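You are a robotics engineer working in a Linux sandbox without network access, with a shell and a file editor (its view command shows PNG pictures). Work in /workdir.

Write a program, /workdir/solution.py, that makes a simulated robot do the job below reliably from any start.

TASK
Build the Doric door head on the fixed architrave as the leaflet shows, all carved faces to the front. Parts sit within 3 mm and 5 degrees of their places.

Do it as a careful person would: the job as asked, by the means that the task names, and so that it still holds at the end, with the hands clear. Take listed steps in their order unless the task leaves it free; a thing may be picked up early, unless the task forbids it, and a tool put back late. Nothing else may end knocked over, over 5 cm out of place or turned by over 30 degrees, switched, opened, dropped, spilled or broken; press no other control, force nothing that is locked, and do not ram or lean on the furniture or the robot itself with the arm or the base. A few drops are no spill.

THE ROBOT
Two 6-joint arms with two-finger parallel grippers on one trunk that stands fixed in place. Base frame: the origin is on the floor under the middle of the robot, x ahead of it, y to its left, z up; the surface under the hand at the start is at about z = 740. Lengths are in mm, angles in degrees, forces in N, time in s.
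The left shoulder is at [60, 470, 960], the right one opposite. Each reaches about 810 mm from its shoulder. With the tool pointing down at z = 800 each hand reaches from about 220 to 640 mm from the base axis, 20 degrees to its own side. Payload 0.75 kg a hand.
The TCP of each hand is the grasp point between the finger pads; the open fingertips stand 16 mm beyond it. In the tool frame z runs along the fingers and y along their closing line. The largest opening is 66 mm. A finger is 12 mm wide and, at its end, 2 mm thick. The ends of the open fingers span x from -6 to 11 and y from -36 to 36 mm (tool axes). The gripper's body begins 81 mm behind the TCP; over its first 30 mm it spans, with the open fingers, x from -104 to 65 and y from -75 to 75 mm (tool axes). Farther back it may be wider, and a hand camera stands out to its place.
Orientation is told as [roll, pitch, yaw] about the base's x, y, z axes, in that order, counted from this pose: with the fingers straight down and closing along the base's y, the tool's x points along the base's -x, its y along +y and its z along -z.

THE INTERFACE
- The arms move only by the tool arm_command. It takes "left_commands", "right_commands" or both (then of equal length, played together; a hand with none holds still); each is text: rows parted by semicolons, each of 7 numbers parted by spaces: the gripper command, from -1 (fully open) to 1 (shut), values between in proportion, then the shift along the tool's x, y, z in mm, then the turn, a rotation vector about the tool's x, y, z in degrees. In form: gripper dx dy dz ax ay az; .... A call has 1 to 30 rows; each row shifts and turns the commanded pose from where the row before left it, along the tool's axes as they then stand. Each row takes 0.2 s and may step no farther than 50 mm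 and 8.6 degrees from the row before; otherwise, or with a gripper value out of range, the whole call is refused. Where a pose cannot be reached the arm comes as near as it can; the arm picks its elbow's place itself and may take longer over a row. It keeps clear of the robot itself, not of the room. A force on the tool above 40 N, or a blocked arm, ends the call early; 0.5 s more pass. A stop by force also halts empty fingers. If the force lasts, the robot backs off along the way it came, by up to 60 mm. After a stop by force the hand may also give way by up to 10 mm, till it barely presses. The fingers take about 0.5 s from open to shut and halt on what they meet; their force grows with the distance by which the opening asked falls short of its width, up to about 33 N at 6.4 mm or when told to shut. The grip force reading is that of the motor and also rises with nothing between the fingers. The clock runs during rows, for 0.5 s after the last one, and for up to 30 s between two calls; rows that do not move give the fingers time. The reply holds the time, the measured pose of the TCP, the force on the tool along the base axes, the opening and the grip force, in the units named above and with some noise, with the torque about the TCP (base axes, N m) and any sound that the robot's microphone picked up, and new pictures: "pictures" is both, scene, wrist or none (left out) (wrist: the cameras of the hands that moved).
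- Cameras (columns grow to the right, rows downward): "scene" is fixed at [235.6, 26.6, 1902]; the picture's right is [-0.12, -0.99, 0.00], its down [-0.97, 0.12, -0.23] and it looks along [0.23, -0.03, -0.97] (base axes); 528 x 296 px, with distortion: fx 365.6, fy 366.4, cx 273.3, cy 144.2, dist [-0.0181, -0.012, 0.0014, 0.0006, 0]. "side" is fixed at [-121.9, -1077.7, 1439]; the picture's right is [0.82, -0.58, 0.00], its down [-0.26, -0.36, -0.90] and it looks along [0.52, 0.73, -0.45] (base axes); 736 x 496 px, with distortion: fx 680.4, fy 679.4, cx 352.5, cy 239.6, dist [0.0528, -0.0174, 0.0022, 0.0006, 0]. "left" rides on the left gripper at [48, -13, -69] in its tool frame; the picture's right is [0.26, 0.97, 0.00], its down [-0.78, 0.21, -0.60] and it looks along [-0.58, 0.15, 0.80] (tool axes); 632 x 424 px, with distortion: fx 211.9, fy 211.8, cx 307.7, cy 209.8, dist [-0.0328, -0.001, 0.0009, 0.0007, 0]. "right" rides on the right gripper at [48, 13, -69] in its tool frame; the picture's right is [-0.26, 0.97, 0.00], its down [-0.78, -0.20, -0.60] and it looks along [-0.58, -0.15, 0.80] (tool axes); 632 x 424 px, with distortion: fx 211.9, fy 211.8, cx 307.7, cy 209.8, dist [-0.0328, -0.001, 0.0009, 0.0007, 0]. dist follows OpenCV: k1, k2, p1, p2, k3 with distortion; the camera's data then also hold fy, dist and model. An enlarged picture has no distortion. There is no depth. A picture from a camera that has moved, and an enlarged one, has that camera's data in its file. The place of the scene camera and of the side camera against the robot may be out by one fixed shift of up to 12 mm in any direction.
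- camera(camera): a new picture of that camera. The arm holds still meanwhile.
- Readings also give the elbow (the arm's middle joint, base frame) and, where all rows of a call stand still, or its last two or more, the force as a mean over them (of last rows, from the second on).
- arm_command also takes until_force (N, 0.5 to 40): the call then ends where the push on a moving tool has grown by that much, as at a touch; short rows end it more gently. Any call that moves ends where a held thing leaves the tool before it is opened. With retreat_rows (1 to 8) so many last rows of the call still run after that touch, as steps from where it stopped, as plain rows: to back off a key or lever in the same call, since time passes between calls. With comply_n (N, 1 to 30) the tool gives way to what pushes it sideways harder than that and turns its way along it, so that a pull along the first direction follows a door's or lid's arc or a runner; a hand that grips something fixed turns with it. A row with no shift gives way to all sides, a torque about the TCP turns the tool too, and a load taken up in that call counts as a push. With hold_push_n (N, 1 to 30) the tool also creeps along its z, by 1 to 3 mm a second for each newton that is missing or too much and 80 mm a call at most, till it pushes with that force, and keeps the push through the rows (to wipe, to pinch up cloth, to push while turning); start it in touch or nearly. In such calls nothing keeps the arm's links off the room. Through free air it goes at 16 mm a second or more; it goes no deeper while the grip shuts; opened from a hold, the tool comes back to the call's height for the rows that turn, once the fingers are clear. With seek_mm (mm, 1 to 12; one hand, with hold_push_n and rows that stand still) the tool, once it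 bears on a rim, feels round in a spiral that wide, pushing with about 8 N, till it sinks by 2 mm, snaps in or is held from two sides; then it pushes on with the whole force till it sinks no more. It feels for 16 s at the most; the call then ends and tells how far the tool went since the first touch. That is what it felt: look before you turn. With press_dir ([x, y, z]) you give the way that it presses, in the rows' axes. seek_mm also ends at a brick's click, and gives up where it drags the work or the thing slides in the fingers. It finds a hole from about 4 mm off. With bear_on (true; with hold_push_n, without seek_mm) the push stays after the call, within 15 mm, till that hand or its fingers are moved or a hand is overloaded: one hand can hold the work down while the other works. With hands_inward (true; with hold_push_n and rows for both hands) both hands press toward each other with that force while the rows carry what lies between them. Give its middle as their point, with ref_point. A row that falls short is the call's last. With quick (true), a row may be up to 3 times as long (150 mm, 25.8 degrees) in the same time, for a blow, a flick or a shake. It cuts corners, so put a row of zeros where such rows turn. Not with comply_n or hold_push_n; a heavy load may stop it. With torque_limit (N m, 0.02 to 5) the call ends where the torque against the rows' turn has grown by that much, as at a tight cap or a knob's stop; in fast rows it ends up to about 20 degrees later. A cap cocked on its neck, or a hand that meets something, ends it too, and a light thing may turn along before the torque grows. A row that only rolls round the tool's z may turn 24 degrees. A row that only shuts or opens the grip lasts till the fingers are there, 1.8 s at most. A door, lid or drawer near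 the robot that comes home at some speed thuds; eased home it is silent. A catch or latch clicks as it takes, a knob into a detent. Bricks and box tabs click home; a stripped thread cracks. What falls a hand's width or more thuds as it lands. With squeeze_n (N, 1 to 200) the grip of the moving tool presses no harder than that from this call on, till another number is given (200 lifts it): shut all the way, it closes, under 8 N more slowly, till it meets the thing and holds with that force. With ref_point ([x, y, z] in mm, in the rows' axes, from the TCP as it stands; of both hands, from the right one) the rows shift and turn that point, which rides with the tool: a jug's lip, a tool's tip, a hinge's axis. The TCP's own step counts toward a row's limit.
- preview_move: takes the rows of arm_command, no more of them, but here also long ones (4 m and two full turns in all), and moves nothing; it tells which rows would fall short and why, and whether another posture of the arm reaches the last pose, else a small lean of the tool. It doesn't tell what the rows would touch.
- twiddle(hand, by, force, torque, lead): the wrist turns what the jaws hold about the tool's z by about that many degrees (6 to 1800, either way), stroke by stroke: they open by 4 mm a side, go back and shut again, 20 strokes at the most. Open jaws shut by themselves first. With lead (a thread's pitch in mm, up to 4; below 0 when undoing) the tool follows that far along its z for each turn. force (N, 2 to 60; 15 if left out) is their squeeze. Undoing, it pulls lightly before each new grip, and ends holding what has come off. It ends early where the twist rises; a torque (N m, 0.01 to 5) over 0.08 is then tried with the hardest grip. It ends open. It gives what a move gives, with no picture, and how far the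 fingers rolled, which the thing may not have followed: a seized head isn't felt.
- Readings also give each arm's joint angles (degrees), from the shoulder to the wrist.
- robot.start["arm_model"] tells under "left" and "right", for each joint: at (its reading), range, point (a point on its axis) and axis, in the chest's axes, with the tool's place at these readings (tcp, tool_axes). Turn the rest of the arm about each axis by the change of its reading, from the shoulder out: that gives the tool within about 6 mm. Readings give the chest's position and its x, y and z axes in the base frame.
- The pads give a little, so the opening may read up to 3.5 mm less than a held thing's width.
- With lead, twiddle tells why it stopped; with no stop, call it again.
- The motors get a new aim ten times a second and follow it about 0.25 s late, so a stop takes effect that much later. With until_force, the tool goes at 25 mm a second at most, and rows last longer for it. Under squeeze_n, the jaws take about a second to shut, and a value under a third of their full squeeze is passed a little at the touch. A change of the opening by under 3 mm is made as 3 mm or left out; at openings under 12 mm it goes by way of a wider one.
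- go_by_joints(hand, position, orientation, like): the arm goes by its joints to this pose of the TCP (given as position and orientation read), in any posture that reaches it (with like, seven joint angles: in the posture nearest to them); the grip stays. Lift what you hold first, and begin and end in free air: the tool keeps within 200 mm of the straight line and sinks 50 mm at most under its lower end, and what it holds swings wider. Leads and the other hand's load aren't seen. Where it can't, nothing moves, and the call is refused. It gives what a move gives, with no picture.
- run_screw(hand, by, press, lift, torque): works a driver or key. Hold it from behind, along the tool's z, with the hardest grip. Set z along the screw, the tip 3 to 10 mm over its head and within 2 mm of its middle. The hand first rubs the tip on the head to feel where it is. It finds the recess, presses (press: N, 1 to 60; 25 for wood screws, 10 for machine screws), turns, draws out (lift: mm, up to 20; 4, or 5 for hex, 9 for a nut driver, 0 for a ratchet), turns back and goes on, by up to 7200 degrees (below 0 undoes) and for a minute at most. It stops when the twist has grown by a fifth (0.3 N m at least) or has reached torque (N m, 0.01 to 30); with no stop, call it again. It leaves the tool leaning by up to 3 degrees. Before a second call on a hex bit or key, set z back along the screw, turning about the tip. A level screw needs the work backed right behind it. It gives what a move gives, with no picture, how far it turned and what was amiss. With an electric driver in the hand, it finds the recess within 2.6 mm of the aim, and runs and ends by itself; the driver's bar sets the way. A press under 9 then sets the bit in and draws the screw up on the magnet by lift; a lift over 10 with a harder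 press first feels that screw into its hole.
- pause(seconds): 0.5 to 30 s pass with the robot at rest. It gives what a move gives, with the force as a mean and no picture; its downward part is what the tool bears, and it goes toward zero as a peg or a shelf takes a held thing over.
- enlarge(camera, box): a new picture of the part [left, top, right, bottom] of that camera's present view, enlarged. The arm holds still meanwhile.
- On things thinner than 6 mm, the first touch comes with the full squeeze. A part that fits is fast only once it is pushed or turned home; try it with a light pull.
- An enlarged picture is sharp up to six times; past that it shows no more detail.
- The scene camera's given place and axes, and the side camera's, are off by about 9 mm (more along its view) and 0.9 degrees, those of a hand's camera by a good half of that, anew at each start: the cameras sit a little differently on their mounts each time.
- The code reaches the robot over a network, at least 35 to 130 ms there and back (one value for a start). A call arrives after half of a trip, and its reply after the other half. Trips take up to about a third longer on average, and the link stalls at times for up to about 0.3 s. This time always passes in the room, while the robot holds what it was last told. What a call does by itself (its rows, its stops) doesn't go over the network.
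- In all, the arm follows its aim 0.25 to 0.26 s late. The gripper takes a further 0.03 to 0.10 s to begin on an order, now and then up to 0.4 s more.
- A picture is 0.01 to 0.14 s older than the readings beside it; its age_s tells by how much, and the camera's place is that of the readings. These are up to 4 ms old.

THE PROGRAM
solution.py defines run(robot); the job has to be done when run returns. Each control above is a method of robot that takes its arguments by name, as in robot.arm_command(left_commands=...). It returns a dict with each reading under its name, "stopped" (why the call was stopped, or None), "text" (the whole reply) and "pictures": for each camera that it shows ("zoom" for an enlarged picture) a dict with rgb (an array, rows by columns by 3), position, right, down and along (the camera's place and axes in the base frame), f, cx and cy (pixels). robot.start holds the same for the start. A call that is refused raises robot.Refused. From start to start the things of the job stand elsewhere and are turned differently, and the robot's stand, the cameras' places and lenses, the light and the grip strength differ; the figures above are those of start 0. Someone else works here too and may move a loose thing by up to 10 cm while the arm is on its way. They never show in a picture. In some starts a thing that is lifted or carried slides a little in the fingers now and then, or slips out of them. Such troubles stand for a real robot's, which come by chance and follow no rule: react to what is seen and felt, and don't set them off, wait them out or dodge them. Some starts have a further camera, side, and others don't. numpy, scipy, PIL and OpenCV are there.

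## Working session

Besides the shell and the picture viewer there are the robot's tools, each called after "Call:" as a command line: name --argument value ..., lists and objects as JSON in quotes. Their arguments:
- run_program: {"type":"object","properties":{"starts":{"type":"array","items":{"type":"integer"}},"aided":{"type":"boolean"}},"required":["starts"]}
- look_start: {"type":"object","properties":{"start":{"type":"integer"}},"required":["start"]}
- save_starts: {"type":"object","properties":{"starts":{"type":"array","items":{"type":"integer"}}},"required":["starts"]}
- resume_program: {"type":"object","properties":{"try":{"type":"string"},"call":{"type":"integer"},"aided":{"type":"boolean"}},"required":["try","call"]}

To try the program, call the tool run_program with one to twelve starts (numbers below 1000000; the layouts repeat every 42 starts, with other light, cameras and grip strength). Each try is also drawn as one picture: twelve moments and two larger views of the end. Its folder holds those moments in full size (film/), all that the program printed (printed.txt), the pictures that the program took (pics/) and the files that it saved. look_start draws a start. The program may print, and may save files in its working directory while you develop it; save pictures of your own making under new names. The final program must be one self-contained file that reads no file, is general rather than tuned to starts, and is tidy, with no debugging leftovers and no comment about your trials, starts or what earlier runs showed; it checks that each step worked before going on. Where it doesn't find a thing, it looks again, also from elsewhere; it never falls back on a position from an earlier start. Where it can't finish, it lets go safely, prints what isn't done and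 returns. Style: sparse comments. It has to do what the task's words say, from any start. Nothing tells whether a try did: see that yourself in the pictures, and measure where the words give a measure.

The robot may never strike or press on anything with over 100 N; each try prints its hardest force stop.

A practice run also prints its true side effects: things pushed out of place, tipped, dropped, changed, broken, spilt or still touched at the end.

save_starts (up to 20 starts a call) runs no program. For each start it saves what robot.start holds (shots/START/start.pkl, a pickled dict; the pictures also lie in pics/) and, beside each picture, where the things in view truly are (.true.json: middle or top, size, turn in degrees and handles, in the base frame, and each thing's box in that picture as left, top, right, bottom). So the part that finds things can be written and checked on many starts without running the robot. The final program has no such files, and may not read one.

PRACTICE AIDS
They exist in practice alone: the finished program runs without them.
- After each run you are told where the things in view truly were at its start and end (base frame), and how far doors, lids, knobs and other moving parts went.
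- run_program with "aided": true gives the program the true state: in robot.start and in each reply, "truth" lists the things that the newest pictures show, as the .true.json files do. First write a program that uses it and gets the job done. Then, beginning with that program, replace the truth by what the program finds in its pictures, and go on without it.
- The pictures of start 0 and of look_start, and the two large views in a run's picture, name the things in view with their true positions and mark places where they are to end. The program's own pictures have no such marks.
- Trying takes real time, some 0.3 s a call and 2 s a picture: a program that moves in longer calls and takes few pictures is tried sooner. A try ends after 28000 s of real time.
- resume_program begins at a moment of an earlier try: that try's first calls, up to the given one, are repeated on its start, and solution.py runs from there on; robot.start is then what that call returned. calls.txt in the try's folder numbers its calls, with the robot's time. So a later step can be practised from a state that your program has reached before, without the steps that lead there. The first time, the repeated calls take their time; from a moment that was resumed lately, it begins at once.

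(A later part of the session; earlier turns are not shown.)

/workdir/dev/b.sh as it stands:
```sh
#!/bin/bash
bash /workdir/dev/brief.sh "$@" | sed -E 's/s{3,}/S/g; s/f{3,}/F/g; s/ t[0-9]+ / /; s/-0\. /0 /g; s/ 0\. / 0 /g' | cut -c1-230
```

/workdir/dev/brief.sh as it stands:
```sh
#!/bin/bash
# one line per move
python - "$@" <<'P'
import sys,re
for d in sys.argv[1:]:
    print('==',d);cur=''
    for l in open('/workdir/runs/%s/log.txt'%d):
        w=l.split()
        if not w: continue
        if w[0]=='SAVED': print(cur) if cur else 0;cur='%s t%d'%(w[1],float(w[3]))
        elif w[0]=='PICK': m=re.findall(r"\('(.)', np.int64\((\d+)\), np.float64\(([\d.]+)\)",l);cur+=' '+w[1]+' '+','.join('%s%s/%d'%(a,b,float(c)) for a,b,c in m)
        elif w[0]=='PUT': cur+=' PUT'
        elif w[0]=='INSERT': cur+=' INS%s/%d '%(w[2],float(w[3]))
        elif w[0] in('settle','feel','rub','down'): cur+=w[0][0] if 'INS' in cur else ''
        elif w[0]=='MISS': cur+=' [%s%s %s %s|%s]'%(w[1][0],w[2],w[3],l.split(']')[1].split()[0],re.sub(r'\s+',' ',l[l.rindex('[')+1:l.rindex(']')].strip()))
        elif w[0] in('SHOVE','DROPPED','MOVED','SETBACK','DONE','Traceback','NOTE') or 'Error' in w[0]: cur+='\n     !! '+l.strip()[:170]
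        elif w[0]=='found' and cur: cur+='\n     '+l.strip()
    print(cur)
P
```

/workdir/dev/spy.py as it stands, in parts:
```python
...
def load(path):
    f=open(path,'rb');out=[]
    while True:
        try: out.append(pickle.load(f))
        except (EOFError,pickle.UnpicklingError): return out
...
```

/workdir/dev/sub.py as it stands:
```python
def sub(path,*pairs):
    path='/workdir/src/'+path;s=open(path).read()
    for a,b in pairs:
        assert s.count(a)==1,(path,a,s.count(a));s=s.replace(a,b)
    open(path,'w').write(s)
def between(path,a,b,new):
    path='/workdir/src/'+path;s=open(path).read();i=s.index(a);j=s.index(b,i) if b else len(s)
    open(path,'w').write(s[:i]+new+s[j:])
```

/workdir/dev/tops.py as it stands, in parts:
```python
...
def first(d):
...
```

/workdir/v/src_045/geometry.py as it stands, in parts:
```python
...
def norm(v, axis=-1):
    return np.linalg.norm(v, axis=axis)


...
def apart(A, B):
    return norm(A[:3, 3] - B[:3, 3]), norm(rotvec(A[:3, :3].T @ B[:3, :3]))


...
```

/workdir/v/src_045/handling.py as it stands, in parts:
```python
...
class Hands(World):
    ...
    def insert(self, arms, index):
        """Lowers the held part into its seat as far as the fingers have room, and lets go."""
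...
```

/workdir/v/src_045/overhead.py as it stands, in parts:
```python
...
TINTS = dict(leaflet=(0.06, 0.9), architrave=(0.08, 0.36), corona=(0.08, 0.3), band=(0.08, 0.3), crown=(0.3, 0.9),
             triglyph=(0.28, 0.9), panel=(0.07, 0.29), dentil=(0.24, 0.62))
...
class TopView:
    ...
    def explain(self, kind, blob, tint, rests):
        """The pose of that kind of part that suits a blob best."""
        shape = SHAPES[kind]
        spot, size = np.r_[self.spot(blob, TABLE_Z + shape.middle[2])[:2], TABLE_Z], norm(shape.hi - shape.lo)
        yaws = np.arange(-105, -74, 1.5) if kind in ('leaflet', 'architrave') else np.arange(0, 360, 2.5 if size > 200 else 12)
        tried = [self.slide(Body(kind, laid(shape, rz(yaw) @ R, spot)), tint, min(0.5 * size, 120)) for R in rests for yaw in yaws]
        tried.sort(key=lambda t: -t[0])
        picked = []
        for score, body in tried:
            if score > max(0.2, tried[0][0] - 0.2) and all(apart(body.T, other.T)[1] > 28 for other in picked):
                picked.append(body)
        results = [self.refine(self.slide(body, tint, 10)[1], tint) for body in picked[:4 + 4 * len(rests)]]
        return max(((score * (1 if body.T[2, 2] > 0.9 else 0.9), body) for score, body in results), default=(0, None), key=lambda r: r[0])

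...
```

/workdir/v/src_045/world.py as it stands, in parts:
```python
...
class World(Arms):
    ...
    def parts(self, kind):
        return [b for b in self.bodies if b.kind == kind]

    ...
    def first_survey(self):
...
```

Call:
run_program --starts '[42,43,44,45,46,47,48,49,50,51]'

```text
start 42: the program ran to its end; ended at 1308 s after 837 calls; force stops 0; side effects: none; picture: runs/048_start42/film.png
truly, at the start (base frame, mm): grooved triglyph middle [380.0, -336.0, 779.0], turned -71.0 degrees; grooved triglyph middle [420.0, -445.0, 779.0], turned -90.0 degrees; grooved triglyph middle [492.0, -330.0, 779.0], turned -100.0 degrees; grooved triglyph middle [573.0, -412.0, 779.0], turned -114.0 degrees; rosette panel middle [695.0, -222.0, 773.0], turned -124.0 degrees; rosette panel middle [640.0, -319.0, 773.0], turned -115.0 degrees; rosette panel middle [682.0, -431.0, 773.0], turned -105.0 degrees; slotted dentil band middle [557.0, 266.0, 762.0], turned -1.0 degrees; dovetailed dentil middle [486.0, 187.0, 751.0], turned -120.0 degrees; dovetailed dentil middle [398.0, 104.0, 751.0], turned -102.0 degrees; dovetailed dentil middle [502.0, 134.0, 751.0], turned -88.0 degrees; dovetailed dentil middle [513.0, 39.0, 751.0], turned -90.0 degrees; dovetailed dentil middle [414.0, 43.0, 751.0], turned -108.0 degrees; dovetailed dentil middle [412.0, -102.0, 751.0], turned -102.0 degrees; dovetailed dentil middle [446.0, -163.0, 751.0], turned -74.0 degrees; dovetailed dentil middle [372.0, -209.0, 751.0], turned -67.0 degrees
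truly, at the end (base frame, mm): grooved triglyph middle [570.0, 37.0, 837.0], turned -90.0 degrees; grooved triglyph middle [570.0, 151.0, 837.0], turned -90.0 degrees; grooved triglyph middle [570.0, -191.0, 837.0], turned -90.0 degrees; grooved triglyph middle [570.0, -77.0, 837.0], turned -90.0 degrees; rosette panel middle [571.0, -20.0, 831.0], turned -90.0 degrees; rosette panel middle [571.0, -134.0, 831.0], turned -90.0 degrees; rosette panel middle [571.0, 94.0, 831.0], turned -90.0 degrees; slotted dentil band middle [569.0, -20.0, 886.0], turned -90.0 degrees; dovetailed dentil middle [543.0, -45.0, 888.0], turned -90.0 degrees; dovetailed dentil middle [543.0, 155.0, 888.0], turned -90.0 degrees; dovetailed dentil middle [543.0, 55.0, 888.0], turned -90.0 degrees; dovetailed dentil middle [543.0, 5.0, 888.0], turned -90.0 degrees; dovetailed dentil middle [543.0, 105.0, 888.0], turned -90.0 degrees; dovetailed dentil middle [543.0, -95.0, 888.0], turned -90.0 degrees; dovetailed dentil middle [543.0, -145.0, 888.0], turned -90.0 degrees; dovetailed dentil middle [543.0, -195.0, 888.0], turned -90.0 degrees
Setback: the dentil is not seen in its seat
The door head is built.

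start 43: the program ran to its end; ended at 1371 s after 851 calls; force stops 0; side effects: none; picture: runs/048_start43/film.png
truly, at the start (base frame, mm): grooved triglyph middle [406.0, -343.0, 779.0], turned -90.0 degrees; grooved triglyph middle [424.0, -435.0, 779.0], turned -100.0 degrees; grooved triglyph middle [499.0, -303.0, 779.0], turned -105.0 degrees; grooved triglyph middle [558.0, -408.0, 779.0], turned -108.0 degrees; rosette panel middle [677.0, -221.0, 773.0], turned -110.0 degrees; rosette panel middle [640.0, -450.0, 773.0], turned -103.0 degrees; rosette panel middle [687.0, -329.0, 773.0], turned -70.0 degrees; slotted dentil band middle [703.0, 250.0, 762.0], turned 1.0 degrees; dovetailed dentil middle [385.0, 85.0, 751.0], turned -56.0 degrees; dovetailed dentil middle [379.0, 13.0, 751.0], turned -97.0 degrees; dovetailed dentil middle [452.0, 131.0, 751.0], turned -78.0 degrees; dovetailed dentil middle [505.0, 100.0, 751.0], turned -76.0 degrees; dovetailed dentil middle [475.0, 17.0, 751.0], turned -96.0 degrees; dovetailed dentil middle [393.0, -91.0, 751.0], turned -50.0 degrees; dovetailed dentil middle [475.0, -165.0, 751.0], turned -116.0 degrees; dovetailed dentil middle [579.0, -271.0, 751.0], turned -56.0 degrees
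truly, at the end (base frame, mm): grooved triglyph middle [570.0, 37.0, 837.0], turned -90.0 degrees; grooved triglyph middle [570.0, 151.0, 837.0], turned -90.0 degrees; grooved triglyph middle [570.0, -77.0, 837.0], turned -90.0 degrees; grooved triglyph middle [570.0, -191.0, 837.0], turned -90.0 degrees; rosette panel middle [570.0, -134.0, 831.0], turned -90.0 degrees; rosette panel middle [570.0, -20.0, 831.0], turned -90.0 degrees; rosette panel middle [570.0, 95.0, 831.0], turned -90.0 degrees; slotted dentil band middle [569.0, -19.0, 886.0], turned -90.0 degrees; dovetailed dentil middle [543.0, -194.0, 888.0], turned -90.0 degrees; dovetailed dentil middle [543.0, 56.0, 888.0], turned -90.0 degrees; dovetailed dentil middle [543.0, 156.0, 888.0], turned -90.0 degrees; dovetailed dentil middle [543.0, 6.0, 888.0], turned -90.0 degrees; dovetailed dentil middle [543.0, 106.0, 888.0], turned -90.0 degrees; dovetailed dentil middle [543.0, -144.0, 888.0], turned -90.0 degrees; dovetailed dentil middle [543.0, -44.0, 888.0], turned -90.0 degrees; dovetailed dentil middle [543.0, -94.0, 888.0], turned -90.0 degrees
Setback: the triglyph is not where it was
The door head is built.

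start 44: the program ran to its end; ended at 1120 s after 731 calls; force stops 0; side effects: none; picture: runs/048_start44/film.png
truly, at the start (base frame, mm): grooved triglyph middle [333.0, -329.0, 779.0], turned -104.0 degrees; grooved triglyph middle [352.0, -435.0, 779.0], turned -135.0 degrees; grooved triglyph middle [480.0, -410.0, 779.0], turned -90.0 degrees; grooved triglyph middle [560.0, -448.0, 779.0], turned -118.0 degrees; rosette panel middle [651.0, -304.0, 773.0], turned -74.0 degrees; rosette panel middle [641.0, -504.0, 773.0], turned -101.0 degrees; rosette panel middle [705.0, -433.0, 773.0], turned -102.0 degrees; slotted dentil band middle [633.0, 167.0, 762.0], turned -1.0 degrees; dovetailed dentil middle [360.0, 70.0, 751.0], turned -84.0 degrees; dovetailed dentil middle [379.0, -29.0, 751.0], turned -103.0 degrees; dovetailed dentil middle [390.0, -87.0, 751.0], turned -72.0 degrees; dovetailed dentil middle [478.0, -97.0, 751.0], turned -84.0 degrees; dovetailed dentil middle [505.0, -144.0, 751.0], turned -79.0 degrees; dovetailed dentil middle [487.0, -217.0, 751.0], turned -97.0 degrees; dovetailed dentil middle [383.0, -238.0, 751.0], turned -76.0 degrees; dovetailed dentil middle [567.0, -373.0, 751.0], turned -61.0 degrees
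truly, at the end (base frame, mm): grooved triglyph middle [570.0, 51.0, 837.0], turned -90.0 degrees; grooved triglyph middle [570.0, -291.0, 837.0], turned -90.0 degrees; grooved triglyph middle [570.0, -177.0, 837.0], turned -90.0 degrees; grooved triglyph middle [570.0, -63.0, 837.0], turned -90.0 degrees; rosette panel middle [571.0, -234.0, 831.0], turned -90.0 degrees; rosette panel middle [571.0, -120.0, 831.0], turned -90.0 degrees; rosette panel middle [571.0, -6.0, 831.0], turned -90.0 degrees; slotted dentil band middle [569.0, -121.0, 886.0], turned -90.0 degrees; dovetailed dentil middle [543.0, 54.0, 888.0], turned -90.0 degrees; dovetailed dentil middle [544.0, -246.0, 888.0], turned -90.0 degrees; dovetailed dentil middle [544.0, -146.0, 888.0], turned -90.0 degrees; dovetailed dentil middle [543.0, -46.0, 888.0], turned -90.0 degrees; dovetailed dentil middle [543.0, 4.0, 888.0], turned -90.0 degrees; dovetailed dentil middle [543.0, -96.0, 888.0], turned -90.0 degrees; dovetailed dentil middle [544.0, -196.0, 888.0], turned -90.0 degrees; dovetailed dentil middle [544.0, -296.0, 888.0], turned -90.0 degrees
Setback: the dentil is not where it was
The door head is built.

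start 45: the program ran to its end; ended at 1368 s after 861 calls; force stops 0; side effects: none; picture: runs/048_start45/film.png
truly, at the start (base frame, mm): grooved triglyph middle [448.0, -325.0, 779.0], turned -95.0 degrees; grooved triglyph middle [333.0, -416.0, 779.0], turned -134.0 degrees; grooved triglyph middle [512.0, -306.0, 779.0], turned -96.0 degrees; grooved triglyph middle [446.0, -451.0, 779.0], turned -72.0 degrees; rosette panel middle [628.0, -286.0, 773.0], turned -94.0 degrees; rosette panel middle [634.0, -461.0, 773.0], turned -57.0 degrees; rosette panel middle [699.0, -338.0, 773.0], turned -102.0 degrees; slotted dentil band middle [715.0, 215.0, 762.0], turned -14.0 degrees; dovetailed dentil middle [508.0, 103.0, 751.0], turned -77.0 degrees; dovetailed dentil middle [388.0, 3.0, 751.0], turned -94.0 degrees; dovetailed dentil middle [460.0, 106.0, 751.0], turned -101.0 degrees; dovetailed dentil middle [457.0, 26.0, 751.0], turned -117.0 degrees; dovetailed dentil middle [470.0, -44.0, 751.0], turned -101.0 degrees; dovetailed dentil middle [413.0, -104.0, 751.0], turned -81.0 degrees; dovetailed dentil middle [344.0, -91.0, 751.0], turned -116.0 degrees; dovetailed dentil middle [570.0, -268.0, 751.0], turned -120.0 degrees
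truly, at the end (base frame, mm): grooved triglyph middle [570.0, 37.0, 837.0], turned -90.0 degrees; grooved triglyph middle [570.0, -77.0, 837.0], turned -90.0 degrees; grooved triglyph middle [570.0, -191.0, 837.0], turned -90.0 degrees; grooved triglyph middle [570.0, 151.0, 837.0], turned -90.0 degrees; rosette panel middle [570.0, -20.0, 831.0], turned -90.0 degrees; rosette panel middle [571.0, 94.0, 831.0], turned -90.0 degrees; rosette panel middle [571.0, -134.0, 831.0], turned -90.0 degrees; slotted dentil band middle [569.0, -19.0, 886.0], turned -90.0 degrees; dovetailed dentil middle [543.0, 56.0, 888.0], turned -90.0 degrees; dovetailed dentil middle [544.0, -144.0, 888.0], turned -90.0 degrees; dovetailed dentil middle [543.0, 156.0, 888.0], turned -90.0 degrees; dovetailed dentil middle [543.0, 106.0, 888.0], turned -90.0 degrees; dovetailed dentil middle [544.0, -94.0, 888.0], turned -90.0 degrees; dovetailed dentil middle [544.0, -44.0, 888.0], turned -89.0 degrees; dovetailed dentil middle [544.0, -194.0, 888.0], turned -90.0 degrees; dovetailed dentil middle [543.0, 6.0, 888.0], turned -90.0 degrees
Setback: the triglyph is not where it was
Setback: a move was stopped: stopped in row 6 (right hand): the held thing left the tool; the commanded pose is now the measured one
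Setback: a move was stopped: stopped in row 6 (left hand): the held thing left the tool; the commanded pose is now the measured one
The door head is built.

start 46: the program ran to its end; ended at 1123 s after 713 calls; force stops 0; side effects: none; picture: runs/048_start46/film.png
truly, at the start (base frame, mm): grooved triglyph middle [331.0, -215.0, 779.0], turned -69.0 degrees; grooved triglyph middle [477.0, -386.0, 779.0], turned -98.0 degrees; grooved triglyph middle [525.0, -282.0, 779.0], turned -82.0 degrees; grooved triglyph middle [560.0, -400.0, 779.0], turned -89.0 degrees; rosette panel middle [649.0, -235.0, 773.0], turned -65.0 degrees; rosette panel middle [624.0, -432.0, 773.0], turned -91.0 degrees; rosette panel middle [702.0, -368.0, 773.0], turned -85.0 degrees; slotted dentil band middle [721.0, 257.0, 762.0], turned -6.0 degrees; dovetailed dentil middle [508.0, 109.0, 751.0], turned -67.0 degrees; dovetailed dentil middle [363.0, 58.0, 751.0], turned -115.0 degrees; dovetailed dentil middle [456.0, 56.0, 751.0], turned -88.0 degrees; dovetailed dentil middle [508.0, 24.0, 751.0], turned -99.0 degrees; dovetailed dentil middle [448.0, -6.0, 751.0], turned -114.0 degrees; dovetailed dentil middle [471.0, -115.0, 751.0], turned -111.0 degrees; dovetailed dentil middle [404.0, -151.0, 751.0], turned -103.0 degrees; dovetailed dentil middle [444.0, -206.0, 751.0], turned -93.0 degrees
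truly, at the end (base frame, mm): grooved triglyph middle [570.0, 151.0, 837.0], turned -90.0 degrees; grooved triglyph middle [570.0, -77.0, 837.0], turned -90.0 degrees; grooved triglyph middle [570.0, -191.0, 837.0], turned -90.0 degrees; grooved triglyph middle [570.0, 37.0, 837.0], turned -90.0 degrees; rosette panel middle [570.0, -20.0, 831.0], turned -90.0 degrees; rosette panel middle [570.0, -135.0, 831.0], turned -90.0 degrees; rosette panel middle [571.0, 93.0, 831.0], turned -90.0 degrees; slotted dentil band middle [569.0, -20.0, 886.0], turned -90.0 degrees; dovetailed dentil middle [543.0, -45.0, 888.0], turned -90.0 degrees; dovetailed dentil middle [543.0, 55.0, 888.0], turned -90.0 degrees; dovetailed dentil middle [543.0, 155.0, 888.0], turned -90.0 degrees; dovetailed dentil middle [543.0, 5.0, 888.0], turned -90.0 degrees; dovetailed dentil middle [543.0, 105.0, 888.0], turned -90.0 degrees; dovetailed dentil middle [543.0, -95.0, 888.0], turned -90.0 degrees; dovetailed dentil middle [543.0, -195.0, 888.0], turned -90.0 degrees; dovetailed dentil middle [543.0, -145.0, 888.0], turned -90.0 degrees
The door head is built.

start 47: the program ran to its end; ended at 1229 s after 764 calls; force stops 0; side effects: none; picture: runs/048_start47/film.png
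truly, at the start (base frame, mm): grooved triglyph middle [395.0, -310.0, 779.0], turned -62.0 degrees; grooved triglyph middle [388.0, -447.0, 779.0], turned -122.0 degrees; grooved triglyph middle [565.0, -285.0, 779.0], turned -86.0 degrees; grooved triglyph middle [497.0, -465.0, 779.0], turned -87.0 degrees; rosette panel middle [697.0, -255.0, 773.0], turned -73.0 degrees; rosette panel middle [611.0, -461.0, 773.0], turned -105.0 degrees; rosette panel middle [630.0, -317.0, 773.0], turned -97.0 degrees; slotted dentil band middle [630.0, 257.0, 762.0], turned 3.0 degrees; dovetailed dentil middle [364.0, 154.0, 751.0], turned -101.0 degrees; dovetailed dentil middle [427.0, 140.0, 751.0], turned -80.0 degrees; dovetailed dentil middle [385.0, -36.0, 751.0], turned -74.0 degrees; dovetailed dentil middle [512.0, 108.0, 751.0], turned -109.0 degrees; dovetailed dentil middle [466.0, 12.0, 751.0], turned -117.0 degrees; dovetailed dentil middle [449.0, -77.0, 751.0], turned -71.0 degrees; dovetailed dentil middle [507.0, -241.0, 751.0], turned -96.0 degrees; dovetailed dentil middle [380.0, -101.0, 751.0], turned -104.0 degrees
truly, at the end (base frame, mm): grooved triglyph middle [570.0, 37.0, 837.0], turned -90.0 degrees; grooved triglyph middle [570.0, -77.0, 837.0], turned -90.0 degrees; grooved triglyph middle [570.0, -191.0, 837.0], turned -90.0 degrees; grooved triglyph middle [570.0, 151.0, 837.0], turned -90.0 degrees; rosette panel middle [571.0, 94.0, 831.0], turned -90.0 degrees; rosette panel middle [570.0, -20.0, 831.0], turned -90.0 degrees; rosette panel middle [571.0, -134.0, 831.0], turned -90.0 degrees; slotted dentil band middle [569.0, -20.0, 886.0], turned -90.0 degrees; dovetailed dentil middle [543.0, 154.0, 888.0], turned -90.0 degrees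; dovetailed dentil middle [543.0, 4.0, 888.0], turned -90.0 degrees; dovetailed dentil middle [544.0, -196.0, 888.0], turned -90.0 degrees; dovetailed dentil middle [543.0, 54.0, 888.0], turned -90.0 degrees; dovetailed dentil middle [543.0, 104.0, 888.0], turned -90.0 degrees; dovetailed dentil middle [544.0, -146.0, 888.0], turned -90.0 degrees; dovetailed dentil middle [543.0, -46.0, 888.0], turned -90.0 degrees; dovetailed dentil middle [543.0, -96.0, 888.0], turned -90.0 degrees
Setback: the dentil is not seated
The door head is built.

start 48: the program ran to its end; ended at 1276 s after 791 calls; force stops 0; side effects: none; picture: runs/048_start48/film.png
truly, at the start (base frame, mm): grooved triglyph middle [460.0, -316.0, 779.0], turned -93.0 degrees; grooved triglyph middle [339.0, -333.0, 779.0], turned -96.0 degrees; grooved triglyph middle [550.0, -315.0, 779.0], turned -77.0 degrees; grooved triglyph middle [569.0, -457.0, 779.0], turned -78.0 degrees; rosette panel middle [611.0, -297.0, 773.0], turned -95.0 degrees; rosette panel middle [637.0, -438.0, 773.0], turned -98.0 degrees; rosette panel middle [707.0, -412.0, 773.0], turned -104.0 degrees; slotted dentil band middle [719.0, 236.0, 762.0], turned 0.0 degrees; dovetailed dentil middle [402.0, 138.0, 751.0], turned -89.0 degrees; dovetailed dentil middle [508.0, 55.0, 751.0], turned -103.0 degrees; dovetailed dentil middle [450.0, 126.0, 751.0], turned -74.0 degrees; dovetailed dentil middle [406.0, -59.0, 751.0], turned -81.0 degrees; dovetailed dentil middle [496.0, -30.0, 751.0], turned -115.0 degrees; dovetailed dentil middle [439.0, -118.0, 751.0], turned -71.0 degrees; dovetailed dentil middle [379.0, -138.0, 751.0], turned -108.0 degrees; dovetailed dentil middle [496.0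, -153.0, 751.0], turned -112.0 degrees
truly, at the end (base frame, mm): grooved triglyph middle [570.0, -191.0, 837.0], turned -90.0 degrees; grooved triglyph middle [570.0, -77.0, 837.0], turned -90.0 degrees; grooved triglyph middle [570.0, 37.0, 837.0], turned -90.0 degrees; grooved triglyph middle [570.0, 151.0, 837.0], turned -90.0 degrees; rosette panel middle [571.0, -134.0, 831.0], turned -90.0 degrees; rosette panel middle [571.0, -20.0, 831.0], turned -90.0 degrees; rosette panel middle [571.0, 94.0, 831.0], turned -90.0 degrees; slotted dentil band middle [569.0, -21.0, 886.0], turned -90.0 degrees; dovetailed dentil middle [544.0, 104.0, 888.0], turned -90.0 degrees; dovetailed dentil middle [544.0, 4.0, 888.0], turned -90.0 degrees; dovetailed dentil middle [544.0, 154.0, 888.0], turned -90.0 degrees; dovetailed dentil middle [543.0, -96.0, 888.0], turned -90.0 degrees; dovetailed dentil middle [544.0, 54.0, 888.0], turned -90.0 degrees; dovetailed dentil middle [543.0, -146.0, 888.0], turned -90.0 degrees; dovetailed dentil middle [543.0, -196.0, 888.0], turned -90.0 degrees; dovetailed dentil middle [543.0, -46.0, 888.0], turned -90.0 degrees
Setback: a move was stopped: stopped in row 6 (right hand): the held thing left the tool; the commanded pose is now the measured one
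Setback: a move was stopped: stopped in row 6 (right hand): the held thing left the tool; the commanded pose is now the measured one
The door head is built.

start 49: the program ran to its end; ended at 655 s after 443 calls; force stops 0; side effects: none; picture: runs/048_start49/film.png
truly, at the start (base frame, mm): grooved triglyph middle [366.0, -300.0, 779.0], turned -114.0 degrees; grooved triglyph middle [407.0, -430.0, 779.0], turned -125.0 degrees; grooved triglyph middle [520.0, -333.0, 779.0], turned -76.0 degrees; grooved triglyph middle [572.0, -466.0, 779.0], turned -99.0 degrees; rosette panel middle [613.0, -293.0, 773.0], turned -83.0 degrees; rosette panel middle [643.0, -474.0, 773.0], turned -63.0 degrees; rosette panel middle [694.0, -272.0, 773.0], turned -85.0 degrees; slotted dentil band middle [697.0, 251.0, 762.0], turned -4.0 degrees; dovetailed dentil middle [332.0, 66.0, 751.0], turned -105.0 degrees; dovetailed dentil middle [477.0, 182.0, 751.0], turned -89.0 degrees; dovetailed dentil middle [464.0, 114.0, 751.0], turned -66.0 degrees; dovetailed dentil middle [406.0, 9.0, 751.0], turned -90.0 degrees; dovetailed dentil middle [478.0, -58.0, 751.0], turned -65.0 degrees; dovetailed dentil middle [510.0, 12.0, 751.0], turned -63.0 degrees; dovetailed dentil middle [454.0, -136.0, 751.0], turned -97.0 degrees; dovetailed dentil middle [357.0, -165.0, 751.0], turned -120.0 degrees
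truly, at the end (base frame, mm): grooved triglyph middle [570.0, 37.0, 837.0], turned -90.0 degrees; grooved triglyph middle [570.0, -77.0, 837.0], turned -90.0 degrees; grooved triglyph middle [570.0, 151.0, 837.0], turned -89.0 degrees; grooved triglyph middle [570.0, -191.0, 837.0], turned -90.0 degrees; rosette panel middle [571.0, -21.0, 831.0], turned -90.0 degrees; rosette panel middle [571.0, 93.0, 831.0], turned -90.0 degrees; rosette panel middle [571.0, -134.0, 831.0], turned -90.0 degrees; slotted dentil band middle [697.0, 251.0, 762.0], turned -4.0 degrees; dovetailed dentil middle [385.0, 104.0, 751.0], turned -121.0 degrees; dovetailed dentil middle [477.0, 182.0, 751.0], turned -89.0 degrees; dovetailed dentil middle [464.0, 114.0, 751.0], turned -66.0 degrees; dovetailed dentil middle [406.0, 9.0, 751.0], turned -90.0 degrees; dovetailed dentil middle [478.0, -58.0, 751.0], turned -65.0 degrees; dovetailed dentil middle [510.0, 12.0, 751.0], turned -63.0 degrees; dovetailed dentil middle [454.0, -136.0, 751.0], turned -97.0 degrees; dovetailed dentil middle [357.0, -165.0, 751.0], turned -120.0 degrees
Setback: the band was missed
Setback: no grasp is found for the band
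Setback: no grasp is found for the band
Setback: no grasp is found for the band
Setback: no grasp is found for the band
Setback: no grasp is found for the band
Setback: no grasp is found for the band

start 50: the program ran to its end; ended at 1305 s after 834 calls; force stops 0; side effects: none; picture: runs/048_start50/film.png
truly, at the start (base frame, mm): grooved triglyph middle [439.0, -295.0, 779.0], turned -99.0 degrees; grooved triglyph middle [421.0, -452.0, 779.0], turned -73.0 degrees; grooved triglyph middle [518.0, -289.0, 779.0], turned -114.0 degrees; grooved triglyph middle [517.0, -375.0, 779.0], turned -94.0 degrees; rosette panel middle [623.0, -289.0, 773.0], turned -105.0 degrees; rosette panel middle [612.0, -434.0, 773.0], turned -78.0 degrees; rosette panel middle [697.0, -302.0, 773.0], turned -98.0 degrees; slotted dentil band middle [739.0, 228.0, 762.0], turned -4.0 degrees; dovetailed dentil middle [360.0, 171.0, 751.0], turned -50.0 degrees; dovetailed dentil middle [488.0, 184.0, 751.0], turned -116.0 degrees; dovetailed dentil middle [457.0, 131.0, 751.0], turned -59.0 degrees; dovetailed dentil middle [503.0, -91.0, 751.0], turned -85.0 degrees; dovetailed dentil middle [412.0, -44.0, 751.0], turned -111.0 degrees; dovetailed dentil middle [509.0, -3.0, 751.0], turned -80.0 degrees; dovetailed dentil middle [332.0, -39.0, 751.0], turned -71.0 degrees; dovetailed dentil middle [372.0, -225.0, 751.0], turned -113.0 degrees
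truly, at the end (base frame, mm): grooved triglyph middle [570.0, -191.0, 837.0], turned -90.0 degrees; grooved triglyph middle [570.0, 37.0, 837.0], turned -90.0 degrees; grooved triglyph middle [570.0, -77.0, 837.0], turned -90.0 degrees; grooved triglyph middle [570.0, 151.0, 837.0], turned -90.0 degrees; rosette panel middle [570.0, -135.0, 831.0], turned -90.0 degrees; rosette panel middle [571.0, 94.0, 831.0], turned -90.0 degrees; rosette panel middle [570.0, -20.0, 831.0], turned -90.0 degrees; slotted dentil band middle [569.0, -21.0, 886.0], turned -90.0 degrees; dovetailed dentil middle [543.0, 154.0, 888.0], turned -90.0 degrees; dovetailed dentil middle [543.0, 4.0, 888.0], turned -90.0 degrees; dovetailed dentil middle [543.0, 104.0, 888.0], turned -90.0 degrees; dovetailed dentil middle [543.0, -96.0, 888.0], turned -90.0 degrees; dovetailed dentil middle [543.0, 54.0, 888.0], turned -90.0 degrees; dovetailed dentil middle [543.0, -46.0, 888.0], turned -90.0 degrees; dovetailed dentil middle [543.0, -196.0, 888.0], turned -90.0 degrees; dovetailed dentil middle [543.0, -146.0, 888.0], turned -90.0 degrees
Setback: the triglyph is not where it was
Setback: a move was stopped: stopped in row 5 (right hand): the held thing left the tool; the commanded pose is now the measured one
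The door head is built.

start 51: the program ran to its end; ended at 1352 s after 873 calls; force stops 0; side effects: none; picture: runs/048_start51/film.png
truly, at the start (base frame, mm): grooved triglyph middle [355.0, -289.0, 779.0], turned -98.0 degrees; grooved triglyph middle [461.0, -457.0, 779.0], turned -106.0 degrees; grooved triglyph middle [544.0, -303.0, 779.0], turned -117.0 degrees; grooved triglyph middle [465.0, -314.0, 779.0], turned -97.0 degrees; rosette panel middle [641.0, -302.0, 773.0], turned -59.0 degrees; rosette panel middle [604.0, -436.0, 773.0], turned -96.0 degrees; rosette panel middle [707.0, -404.0, 773.0], turned -76.0 degrees; slotted dentil band middle [712.0, 261.0, 762.0], turned -3.0 degrees; dovetailed dentil middle [464.0, 231.0, 751.0], turned -83.0 degrees; dovetailed dentil middle [513.0, 78.0, 751.0], turned -107.0 degrees; dovetailed dentil middle [513.0, 160.0, 751.0], turned -63.0 degrees; dovetailed dentil middle [514.0, -14.0, 751.0], turned -70.0 degrees; dovetailed dentil middle [454.0, 64.0, 751.0], turned -62.0 degrees; dovetailed dentil middle [441.0, -44.0, 751.0], turned -57.0 degrees; dovetailed dentil middle [377.0, -71.0, 751.0], turned -71.0 degrees; dovetailed dentil middle [498.0, -150.0, 751.0], turned -72.0 degrees
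truly, at the end (base frame, mm): grooved triglyph middle [570.0, -77.0, 837.0], turned -90.0 degrees; grooved triglyph middle [570.0, 151.0, 837.0], turned -90.0 degrees; grooved triglyph middle [570.0, 37.0, 837.0], turned -90.0 degrees; grooved triglyph middle [570.0, -191.0, 837.0], turned -90.0 degrees; rosette panel middle [570.0, -134.0, 831.0], turned -90.0 degrees; rosette panel middle [570.0, -20.0, 831.0], turned -90.0 degrees; rosette panel middle [570.0, 94.0, 831.0], turned -90.0 degrees; slotted dentil band middle [569.0, -21.0, 886.0], turned -90.0 degrees; dovetailed dentil middle [544.0, 154.0, 888.0], turned -90.0 degrees; dovetailed dentil middle [544.0, 54.0, 888.0], turned -90.0 degrees; dovetailed dentil middle [544.0, 4.0, 888.0], turned -90.0 degrees; dovetailed dentil middle [543.0, -96.0, 888.0], turned -90.0 degrees; dovetailed dentil middle [544.0, 104.0, 888.0], turned -90.0 degrees; dovetailed dentil middle [543.0, -196.0, 888.0], turned -90.0 degrees; dovetailed dentil middle [543.0, -146.0, 888.0], turned -90.0 degrees; dovetailed dentil middle [544.0, -46.0, 888.0], turned -90.0 degrees
Setback: a move was stopped: stopped in row 7 (left hand): the held thing left the tool; the commanded pose is now the measured one
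Setback: a move was stopped: stopped in row 7 (right hand): the held thing left the tool; the commanded pose is now the measured one
Setback: a move was stopped: stopped in row 5 (left hand): the held thing left the tool; the commanded pose is now the measured one
The door head is built.
```

```bash
cd /workdir; bash dev/b.sh 048_start49 | tail -18 | cut -c1-160; awk '/PICK band/{p=1} p' runs/048_start49/log.txt | grep -v "stays\|facing" | cut -c1-160 | head -50
```

```text
344 t589
346 dentil l25/28 PUT
361 t623
     !! SETBACK 362 no grasp is found for the band
377 t633
     !! SETBACK 378 no grasp is found for the band
390 t633
     !! SETBACK 391 no grasp is found for the band
403 t633
     !! SETBACK 404 no grasp is found for the band
416 t633
     !! SETBACK 417 no grasp is found for the band
429 t633
     !! SETBACK 430 no grasp is found for the band
442 t633
     !! SETBACK 443 no grasp is found for the band
     !! DONE stopped
443 t633
PICK band [633.6 332.  762.5] [('l', np.int64(170), np.float64(42.0), array([ 0.,  0., 26.]), array([ 0.2,  0. , -1. ]))]
  look l blur 1.18 score 0.37 280 [ 0.1  0.4 -0.8 -0.   0.  -0. ] ['c11']
   # 323
  refit band 0.28 237 [ 1.2  1.6  0.  -0.  -0.1 -0.1]
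   settle l [ 1.2  2.1 -0.1  0.  -0.2 -0. ] 1.41
   settle l [ 0.7  2.1 -0.1  0.1 -0.1 -0.1] 1.37
   settle l [-0.6  1.7 -0.3  0.2  0.2  0. ] 1.15
   settle l [-0.6  1.6 -0.1  0.2  0.2  0.1] 1.09
  gaps [0.0]
SETBACK 329 the band was missed
  still corona 0.34 0.26 0.1
  still band 0.18 1.3 0.06
  still crown 0.38 0.07 0.07
  still dentil 0.35 0.08 0.01
  still dentil 0.36 0.09 0.82
  still dentil 0.32 0.06 0.08
  still dentil 0.38 0.03 0.36
  still dentil 0.28 0.05 0.1
  still dentil 0.34 0.11 0.31
  still dentil 0.34 0.28 0.76
  still dentil 0.28 0.31 0.84
  found band 0.21 [628.8 329.8 762.5] [-179.9   -2.    -0.1]
SAVED 344 t 589.7 real 349.84 cpu 86.33
  look l blur 1.09 score 0.44 289 [-0.2  0.8 -1.1  0.1  0.2  0. ] ['c22']
   # 346
  refit band 0.37 124 [ 9.9  2.6  0.  -0.  -0.   0. ]
  refit band 0.73 127 [ 0.6  1.6 11.7 -0.1 -0.4 -0.1]
SAVED 346 t 600.4 real 353.76 cpu 87.67
PLAN band [inf inf] [1. 1.]
PICK dentil [322.9  61.8 751.5] [('l', np.int64(25), np.float64(28.0), array([  0., -13.,  15.]), array([ 0.,  0., -1.]))]
  look l blur 1.0 score 0.5 370 [-0.   0.1  0.2  0.  -0.  -0. ] []
   # 349
  refit dentil 0.47 99 [ 0.4  0.3 -0.  -0.  -0.   0.9]
   settle l [ 0.   0.3 -1.5  0.   0.1  0.4] 0.84
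  gaps [26.8]
  look l blur 0.67 score 0.52 245 [-0.2  0.2 -0.   0.1  0.  -0. ] []
   # 353
  refit dentil 0.46 90 [ 0.6  0.2  0.9 -0.   0.2  0.6]
PUT dentil [378.5  98.  740. ] [   0.    0. -120.]
  look l blur 0.85 score 0.47 280 [ 0.2 -0.1  0.  -0.  -0.  -0. ] []
   # 355
  refit dentil 0.44 90 [ 0.6  0.1  1.  -0.1 -0.   0.6]
  look l blur 0.62 score 0.44 380 [ 0.  0. -0.  0. -0. -0.] []
   # 361
  refit dentil 0.42 110 [ 0.4  0.8 -0.  -0.   0.  -0.9]
SAVED 361 t 623.9 real 366.97 cpu 90.76
PLAN band [inf inf] [1. 1.]
SETBACK 362 no grasp is found for the band
  still corona 0.34 0.07 0.07
  still crown 0.38 0.07 0.07
```

```bash
cd /workdir; ls runs/048_start49/*.jpg; grep -n "found\|scene\|facing" runs/048_start49/log.txt | head -60 | cut -c1-140
```

```text
runs/048_start49/survey16.jpg
runs/048_start49/survey344.jpg
runs/048_start49/survey377.jpg
runs/048_start49/survey390.jpg
runs/048_start49/survey403.jpg
runs/048_start49/survey416.jpg
runs/048_start49/survey429.jpg
runs/048_start49/survey442.jpg
1:  found leaflet 0.37 [ 881.8 -397.5  867. ] [  0.    0.  -88.5]
2:  found architrave 0.5 [578.7 -27.1 775. ] [  0.1  -0.  -89.7]
3:  found corona 0.65 [654.7 330.9 753.4] [ 0.  -0.2  1.6]
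4:  found band 0.58 [705.  246.8 762.5] [ 0.  -0.3 -3.9]
5:  found crown 0.41 [585.  427.6 753. ] [ -0.   -0.2 177. ]
6:  found triglyph 0.42 [ 584. -477.  779.] [  0.   -0.1 -99.1]
7:  found triglyph 0.41 [ 530.3 -342.5  779. ] [  0.   -0.1 -75.3]
8:  found triglyph 0.41 [ 374.1 -309.7  779. ] [-0.1 -0.  66.6]
9:  found triglyph 0.39 [ 415.9 -439.8  779. ] [-0.  -0.  55.8]
10:  found panel 0.54 [ 656.4 -485.   772.5] [ -0.   -0.  -62.1]
11:  found panel 0.54 [ 624.4 -301.3  772.5] [  0.   -0.  -82.8]
12:  found panel 0.53 [ 706.1 -280.2  772.5] [  0.   -0.1 -84.5]
13:  found dentil 0.36 [471.  107.3 751.5] [  0.   -0.  -65.2]
14:  found dentil 0.35 [413.1   0.8 751.5] [  0.  -0. -90.]
15:  found dentil 0.35 [339.1  57.5 751.5] [   0.    0. -106.]
16:  found dentil 0.35 [483.9 175.3 751.5] [  0.    0.  -90.2]
17:  found dentil 0.33 [485.7 -65.4 751.5] [  0.   -0.  -64.8]
18:  found dentil 0.3 [ 364.3 -173.6  751.5] [  -0.    -0.  -120.5]
19:  found dentil 0.3 [ 461.9 -144.8  751.5] [  0.   -0.  -97.4]
20:  found dentil 0.28 [518.3   4.3 751.5] [  0.   -0.  -63.1]
21:scene [ 1.5 -0.4 -2.1  0.2  0.7 -0.1] 0.57
22:  found leaflet 0.37 [ 864.4 -394.7  867. ] [  0.    0.  -88.5]
23:  found architrave 0.58 [565.1 -24.3 775. ] [  0.    0.  -89.8]
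24:  found corona 0.34 [693.3 248.3 753.3] [-0.   0.  -4.1]
25:  found band 0.18 [638.  331.1 762.5] [ 0.  -0.   1.3]
26:  found crown 0.43 [569.8 429.3 753. ] [ -0.1  -0.1 176.5]
27:  found triglyph 0.43 [ 569.6 -472.1  779. ] [ -0.  -0. -99.]
28:  found triglyph 0.42 [ 361.5 -305.8  779. ] [-0.   0.  66.6]
29:  found triglyph 0.42 [ 516.6 -338.4  779. ] [ -0.   -0.  -75.3]
30:  found triglyph 0.4 [ 402.7 -435.5  779. ] [  -0.    -0.  -124.4]
31:  found panel 0.58 [ 610.  -297.5  772.5] [  0.   -0.  -82.8]
32:  found panel 0.56 [ 641.2 -479.9  772.5] [ -0.  -0. -62.]
33:  found panel 0.56 [ 690.8 -276.4  772.5] [  0.   -0.  -84.5]
34:  found dentil 0.36 [326.6  60.8 751.5] [   0.     0.  -105.9]
35:  found dentil 0.36 [458.1 110.  751.5] [  0.   0. -67.]
36:  found dentil 0.35 [400.3   3.9 751.5] [  0.    0.  -91.6]
37:  found dentil 0.34 [471.  177.7 751.5] [  0.    0.  -90.2]
38:  found dentil 0.32 [472.5 -62.4 751.5] [  0.   -0.  -65.4]
39:  found dentil 0.31 [ 351.6 -170.   751.5] [  -0.    -0.  -120.8]
40:  found dentil 0.3 [ 448.6 -141.3  751.5] [  0.   -0.  -97.7]
41:  found dentil 0.27 [505.    7.1 751.5] [  0.   -0.  -63.1]
42:scene [ 0.4 -0.1 -2.3  0.2  0.8 -0. ] 0.49
43:   facing corona 0.51
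44:   facing crown -67.55
45:   facing triglyph 52.8 35.5 21.3
47:   facing triglyph 25.69 29.13 0.56
49:   facing triglyph 45.36 35.6 13.76
51:   facing triglyph 40.12 34.8 9.32
86:   facing triglyph 76.68 60.62 37.37
134:   facing triglyph 93.8 41.52 61.6
176:   facing triglyph 57.97 54.86 16.87
183:   facing triglyph 71.38 63.81 24.44
188:   facing triglyph 78.63 60.11 42.96
246:   facing triglyph 57.08 46.2 11.43
252:   facing triglyph 90.64 57.19 44.88
531:  found band 0.21 [628.8 329.8 762.5] [-179.9   -2.    -0.1]
557:SETBACK 362 no grasp is found for the band
577:SETBACK 378 no grasp is found for the band
597:SETBACK 391 no grasp is found for the band
617:SETBACK 404 no grasp is found for the band
```

View /workdir/runs/048_start49/survey16.jpg

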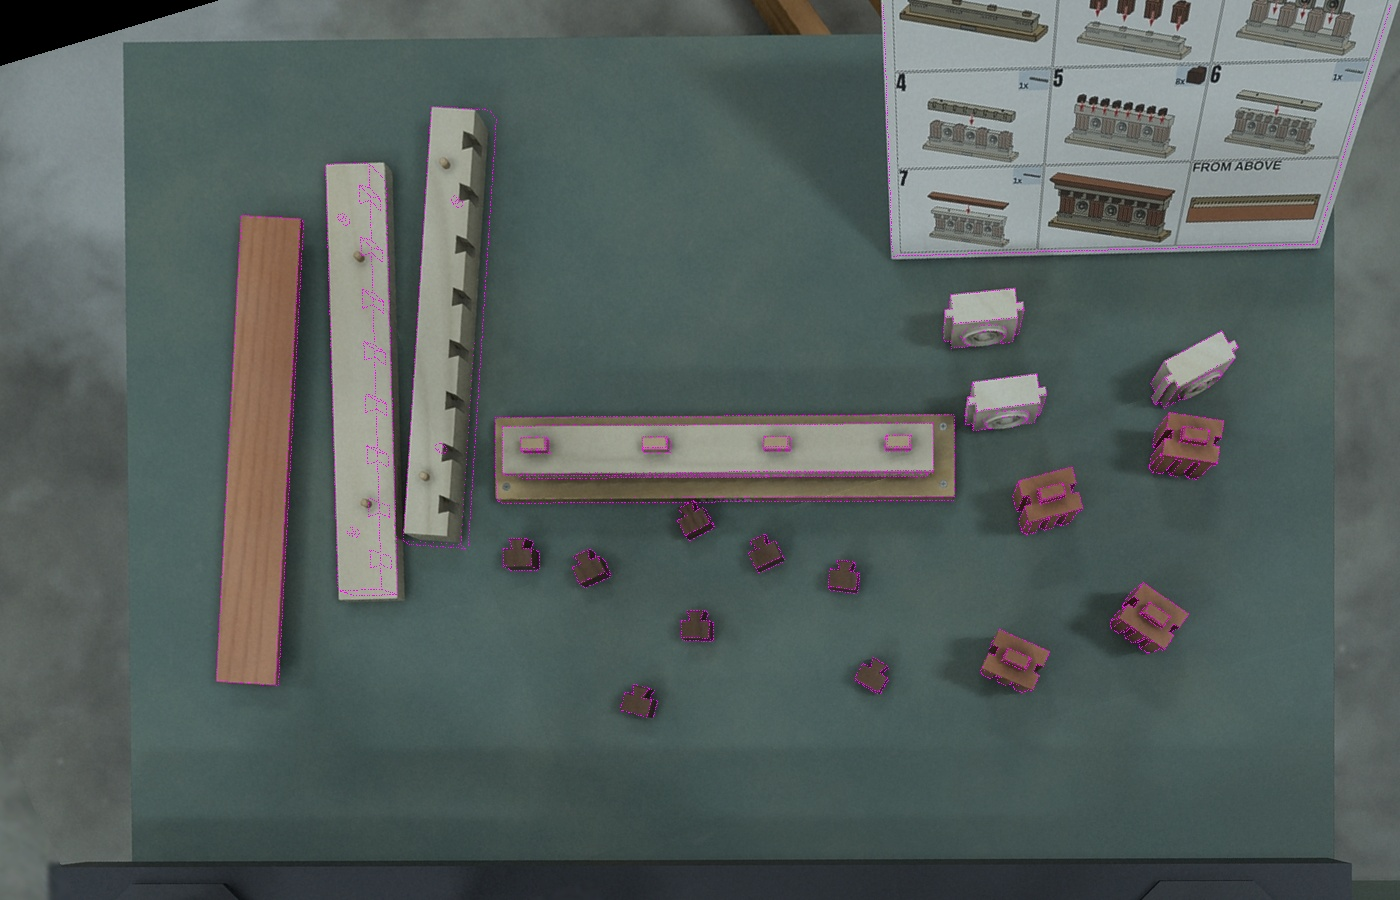

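```bash
cd /workdir; cat dev/surveys.py dev/tops.py | head -60; ls tops | head; ls tops | wc -l
```

```text
import sys;sys.path.insert(0,'/workdir/dev')
from tops import *
import json,glob
for d in sys.argv[1:] or RUNS:
    r=first(d);J=Job(r);J.first_survey();s=int(d.split('start')[1])
    T=json.load(open(glob.glob('/workdir/shots/%d/pics/*scene*.true.json'%s)[0]))['things'] if os.path.exists('/workdir/shots/%d'%s) else []
    e=[min((b.middle-t['centre'] for b in J.bodies),key=norm)[:2] for t in T]
    print(s,[len(J.parts(k)) for k in COUNTS]==list(COUNTS.values()),T and np.round([*np.mean(e,0),norm(e-np.mean(e,0)).max()]),' '.join('%s %d,%d/%d'%(k[:2],*J.parts(k)[0].middle[:2],rotvec(J.parts(k)[0].T[:3,:3])[2]) for k in('architrave','band','corona','crown')),flush=True)
    pickle.dump([(b.kind,b.T) for b in J.bodies],open('/workdir/tops/bodies%d.pkl'%s,'wb'))
import sys;sys.path.insert(0,'/workdir/dev')
from harness import *
RUNS=['020_start0']+['020_start%d'%i for i in range(2,7)]+['022_start%d'%i for i in range(7,13)]+['024_start%d'%i for i in range(14,20)]
def first(d):
    "a robot that replays only the first survey"
    p='/workdir/tops/%s.pkl'%d
    if not os.path.exists(p):
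        L=load('/workdir/runs/%s/calls.pkl'%d);i=next(k for k,c in enumerate(L) if c[0]=='camera');j=i+1
        while L[j][0]=='enlarge': j+=1
        with open(p,'wb') as f:
            for c in [L[0]]+L[i:j]: pickle.dump(c,f)
    return Replay(p)
if __name__=='__main__':
    ims=[]
    for d in RUNS:
        r=first(d);pic=overhead(r,np.eye(4));view=TopView(pic,pic.given);t=time.time();b=view.find('leaflet',1)[0]
        print(d,b.middle,round(rotvec(b.T[:3,:3])[2],1),round(time.time()-t,1))
        im=overlay(pic,pic.given,[b])[:480,700:];im[view.spare.repeat(2,0).repeat(2,1)[:480,700:]>0]//=np.array([2,1,1],'u1')
        ims.append(cv2.resize(im,None,fx=.44,fy=.44,interpolation=cv2.INTER_AREA))
    ims+=[ims[0]*0]*(-len(ims)%5)
    cv2.imwrite('/workdir/v/a.png',np.vstack([np.hstack(ims[i:i+5]) for i in range(0,len(ims),5)])[...,::-1])
020_start0.pkl
020_start2.pkl
020_start3.pkl
020_start4.pkl
020_start5.pkl
020_start6.pkl
022_start10.pkl
022_start11.pkl
022_start12.pkl
022_start7.pkl
68
```

```bash
cd /workdir; python - <<'EOF'
import sys;sys.path.insert(0,'/workdir/dev')
from sub import *
sub('overhead.py',("""all(apart(body.T, other.T)[1] > 28 for other in picked):""","""all(max(apart(body.T, other.T)[1], norm(body.middle - other.middle)) > 28 for other in picked):"""))
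EOF
cat > dev/surveys.py <<'EOF'
import sys;sys.path.insert(0,'/workdir/dev')
from tops import *
import json,glob,io,re
runs=sorted(sum([[os.path.basename(p) for p in glob.glob('/workdir/runs/'+a) if os.path.exists(p+'/calls.pkl')] for a in sys.argv[1:]],[])) or [f[:-4] for f in sorted(os.listdir('/workdir/tops')) if 'start' in f]
for d in runs:
    notes.LOG['f']=f=io.StringIO();t=time.process_time()
    r=first(d);J=Job(r);J.first_survey();s=int(d.split('start')[1])
    T=json.load(open(glob.glob('/workdir/shots/%d/pics/*scene*.true.json'%(s%42))[0]))['things'] if os.path.exists('/workdir/shots/%d'%(s%42)) else []
    e=[min((b.middle-t['centre'] for b in J.parts(t['name'].split()[-1])),key=norm)[:2] for t in T]
    F=re.findall(r'found (\w+) ([\d.]+)',f.getvalue());half=len(F)//2
    low=' '.join('%s%d/%d'%(k[:3],*[100*min([float(v) for n,v in part if n==k] or [0]) for part in (F[:half],F[half:])]) for k in TINTS)
    print(d,[len(J.parts(k)) for k in COUNTS]==list(COUNTS.values()),T and np.round([*np.mean(e,0),norm(e-np.mean(e,0)).max()]),low,[round(J.parts(k)[0].facing) for k in('corona','crown')],round(time.process_time()-t),flush=True)
EOF
ls shots | tr '\n' ' '; (python dev/surveys.py '048_*' > /tmp/s1.txt &  python dev/surveys.py '045_*' '032_*' > /tmp/s2.txt; wait); cat /tmp/s1.txt /tmp/s2.txt
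```

```text
0 1 10 11 12 13 14 15 16 17 18 19 2 3 4 5 6 7 8 9 048_start42 True [-2.  2.  2.] lea41/44 arc37/55 cor56/75 ban44/67 cro35/39 tri32/39 pan48/56 den24/28 [35, 59] 14
048_start43 True [-18.  -1.   3.] lea38/37 arc32/56 cor44/76 ban45/65 cro59/59 tri39/42 pan44/59 den31/33 [41, 45] 19
048_start44 True [-2. -8.  4.] lea39/39 arc51/54 cor64/62 ban72/72 cro69/74 tri32/35 pan50/54 den25/26 [33, 23] 19
048_start45 True [-4.  0.  2.] lea54/55 arc69/71 cor64/71 ban67/71 cro28/39 tri40/40 pan62/57 den26/22 [37, 57] 15
048_start46 True [-23.   5.   2.] lea35/36 arc54/61 cor73/80 ban60/69 cro52/70 tri41/43 pan61/62 den32/33 [36, 46] 16
048_start47 True [-19. -10.   4.] lea38/37 arc46/59 cor67/75 ban57/68 cro42/42 tri39/41 pan52/57 den28/31 [33, 54] 15
048_start48 True [17.  3.  1.] lea62/59 arc44/61 cor56/72 ban56/68 cro64/68 tri41/44 pan44/55 den30/28 [32, 45] 15
048_start49 True [-8. -4.  3.] lea37/37 arc50/57 cor65/69 ban57/66 cro41/43 tri39/40 pan53/56 den28/27 [34, 67] 14
048_start50 True [-12. -10.   2.] lea41/41 arc62/61 cor74/76 ban61/68 cro37/40 tri44/43 pan62/61 den31/31 [32, 59] 22
048_start51 True [-11.  -7.   6.] lea40/41 arc47/52 cor67/68 ban57/65 cro39/40 tri34/36 pan50/54 den24/28 [28, 64] 14
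032_start22 True [] lea38/37 arc31/51 cor51/74 ban40/61 cro41/47 tri33/39 pan46/54 den28/30 [34, 48] 18
032_start23 True [] lea45/46 arc51/63 cor75/80 ban57/70 cro39/41 tri40/45 pan53/56 den26/28 [37, 54] 17
032_start24 True [] lea36/37 arc56/59 cor79/78 ban56/62 cro36/41 tri40/42 pan53/53 den32/32 [38, 56] 17
032_start25 True [] lea32/33 arc42/56 cor51/67 ban41/63 cro36/46 tri37/39 pan47/48 den28/32 [33, 70] 15
032_start26 True [] lea52/53 arc56/62 cor73/78 ban60/67 cro51/52 tri38/43 pan64/65 den32/33 [34, 49] 15
032_start27 True [] lea43/43 arc66/68 cor66/74 ban62/65 cro64/62 tri37/39 pan60/59 den26/27 [30, 43] 19
045_start28 True [] lea35/36 arc44/52 cor67/72 ban50/64 cro35/39 tri36/38 pan39/45 den26/28 [34, 59] 17
045_start29 True [] lea37/38 arc50/54 cor74/78 ban59/65 cro42/44 tri41/43 pan53/52 den30/32 [35, 68] 17
045_start30 True [] lea59/60 arc52/64 cor70/71 ban60/69 cro51/69 tri32/34 pan57/60 den23/24 [31, 41] 15
045_start31 True [] lea56/56 arc63/67 cor74/78 ban62/69 cro41/44 tri40/42 pan56/56 den27/28 [36, 48] 19
045_start57 True [-13.  -5.   5.] lea37/37 arc56/56 cor70/73 ban64/67 cro38/62 tri36/40 pan49/54 den28/33 [34, 47] 18
045_start65 True [] lea40/40 arc54/59 cor72/76 ban63/65 cro46/47 tri40/43 pan55/59 den31/33 [38, 51] 16
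```

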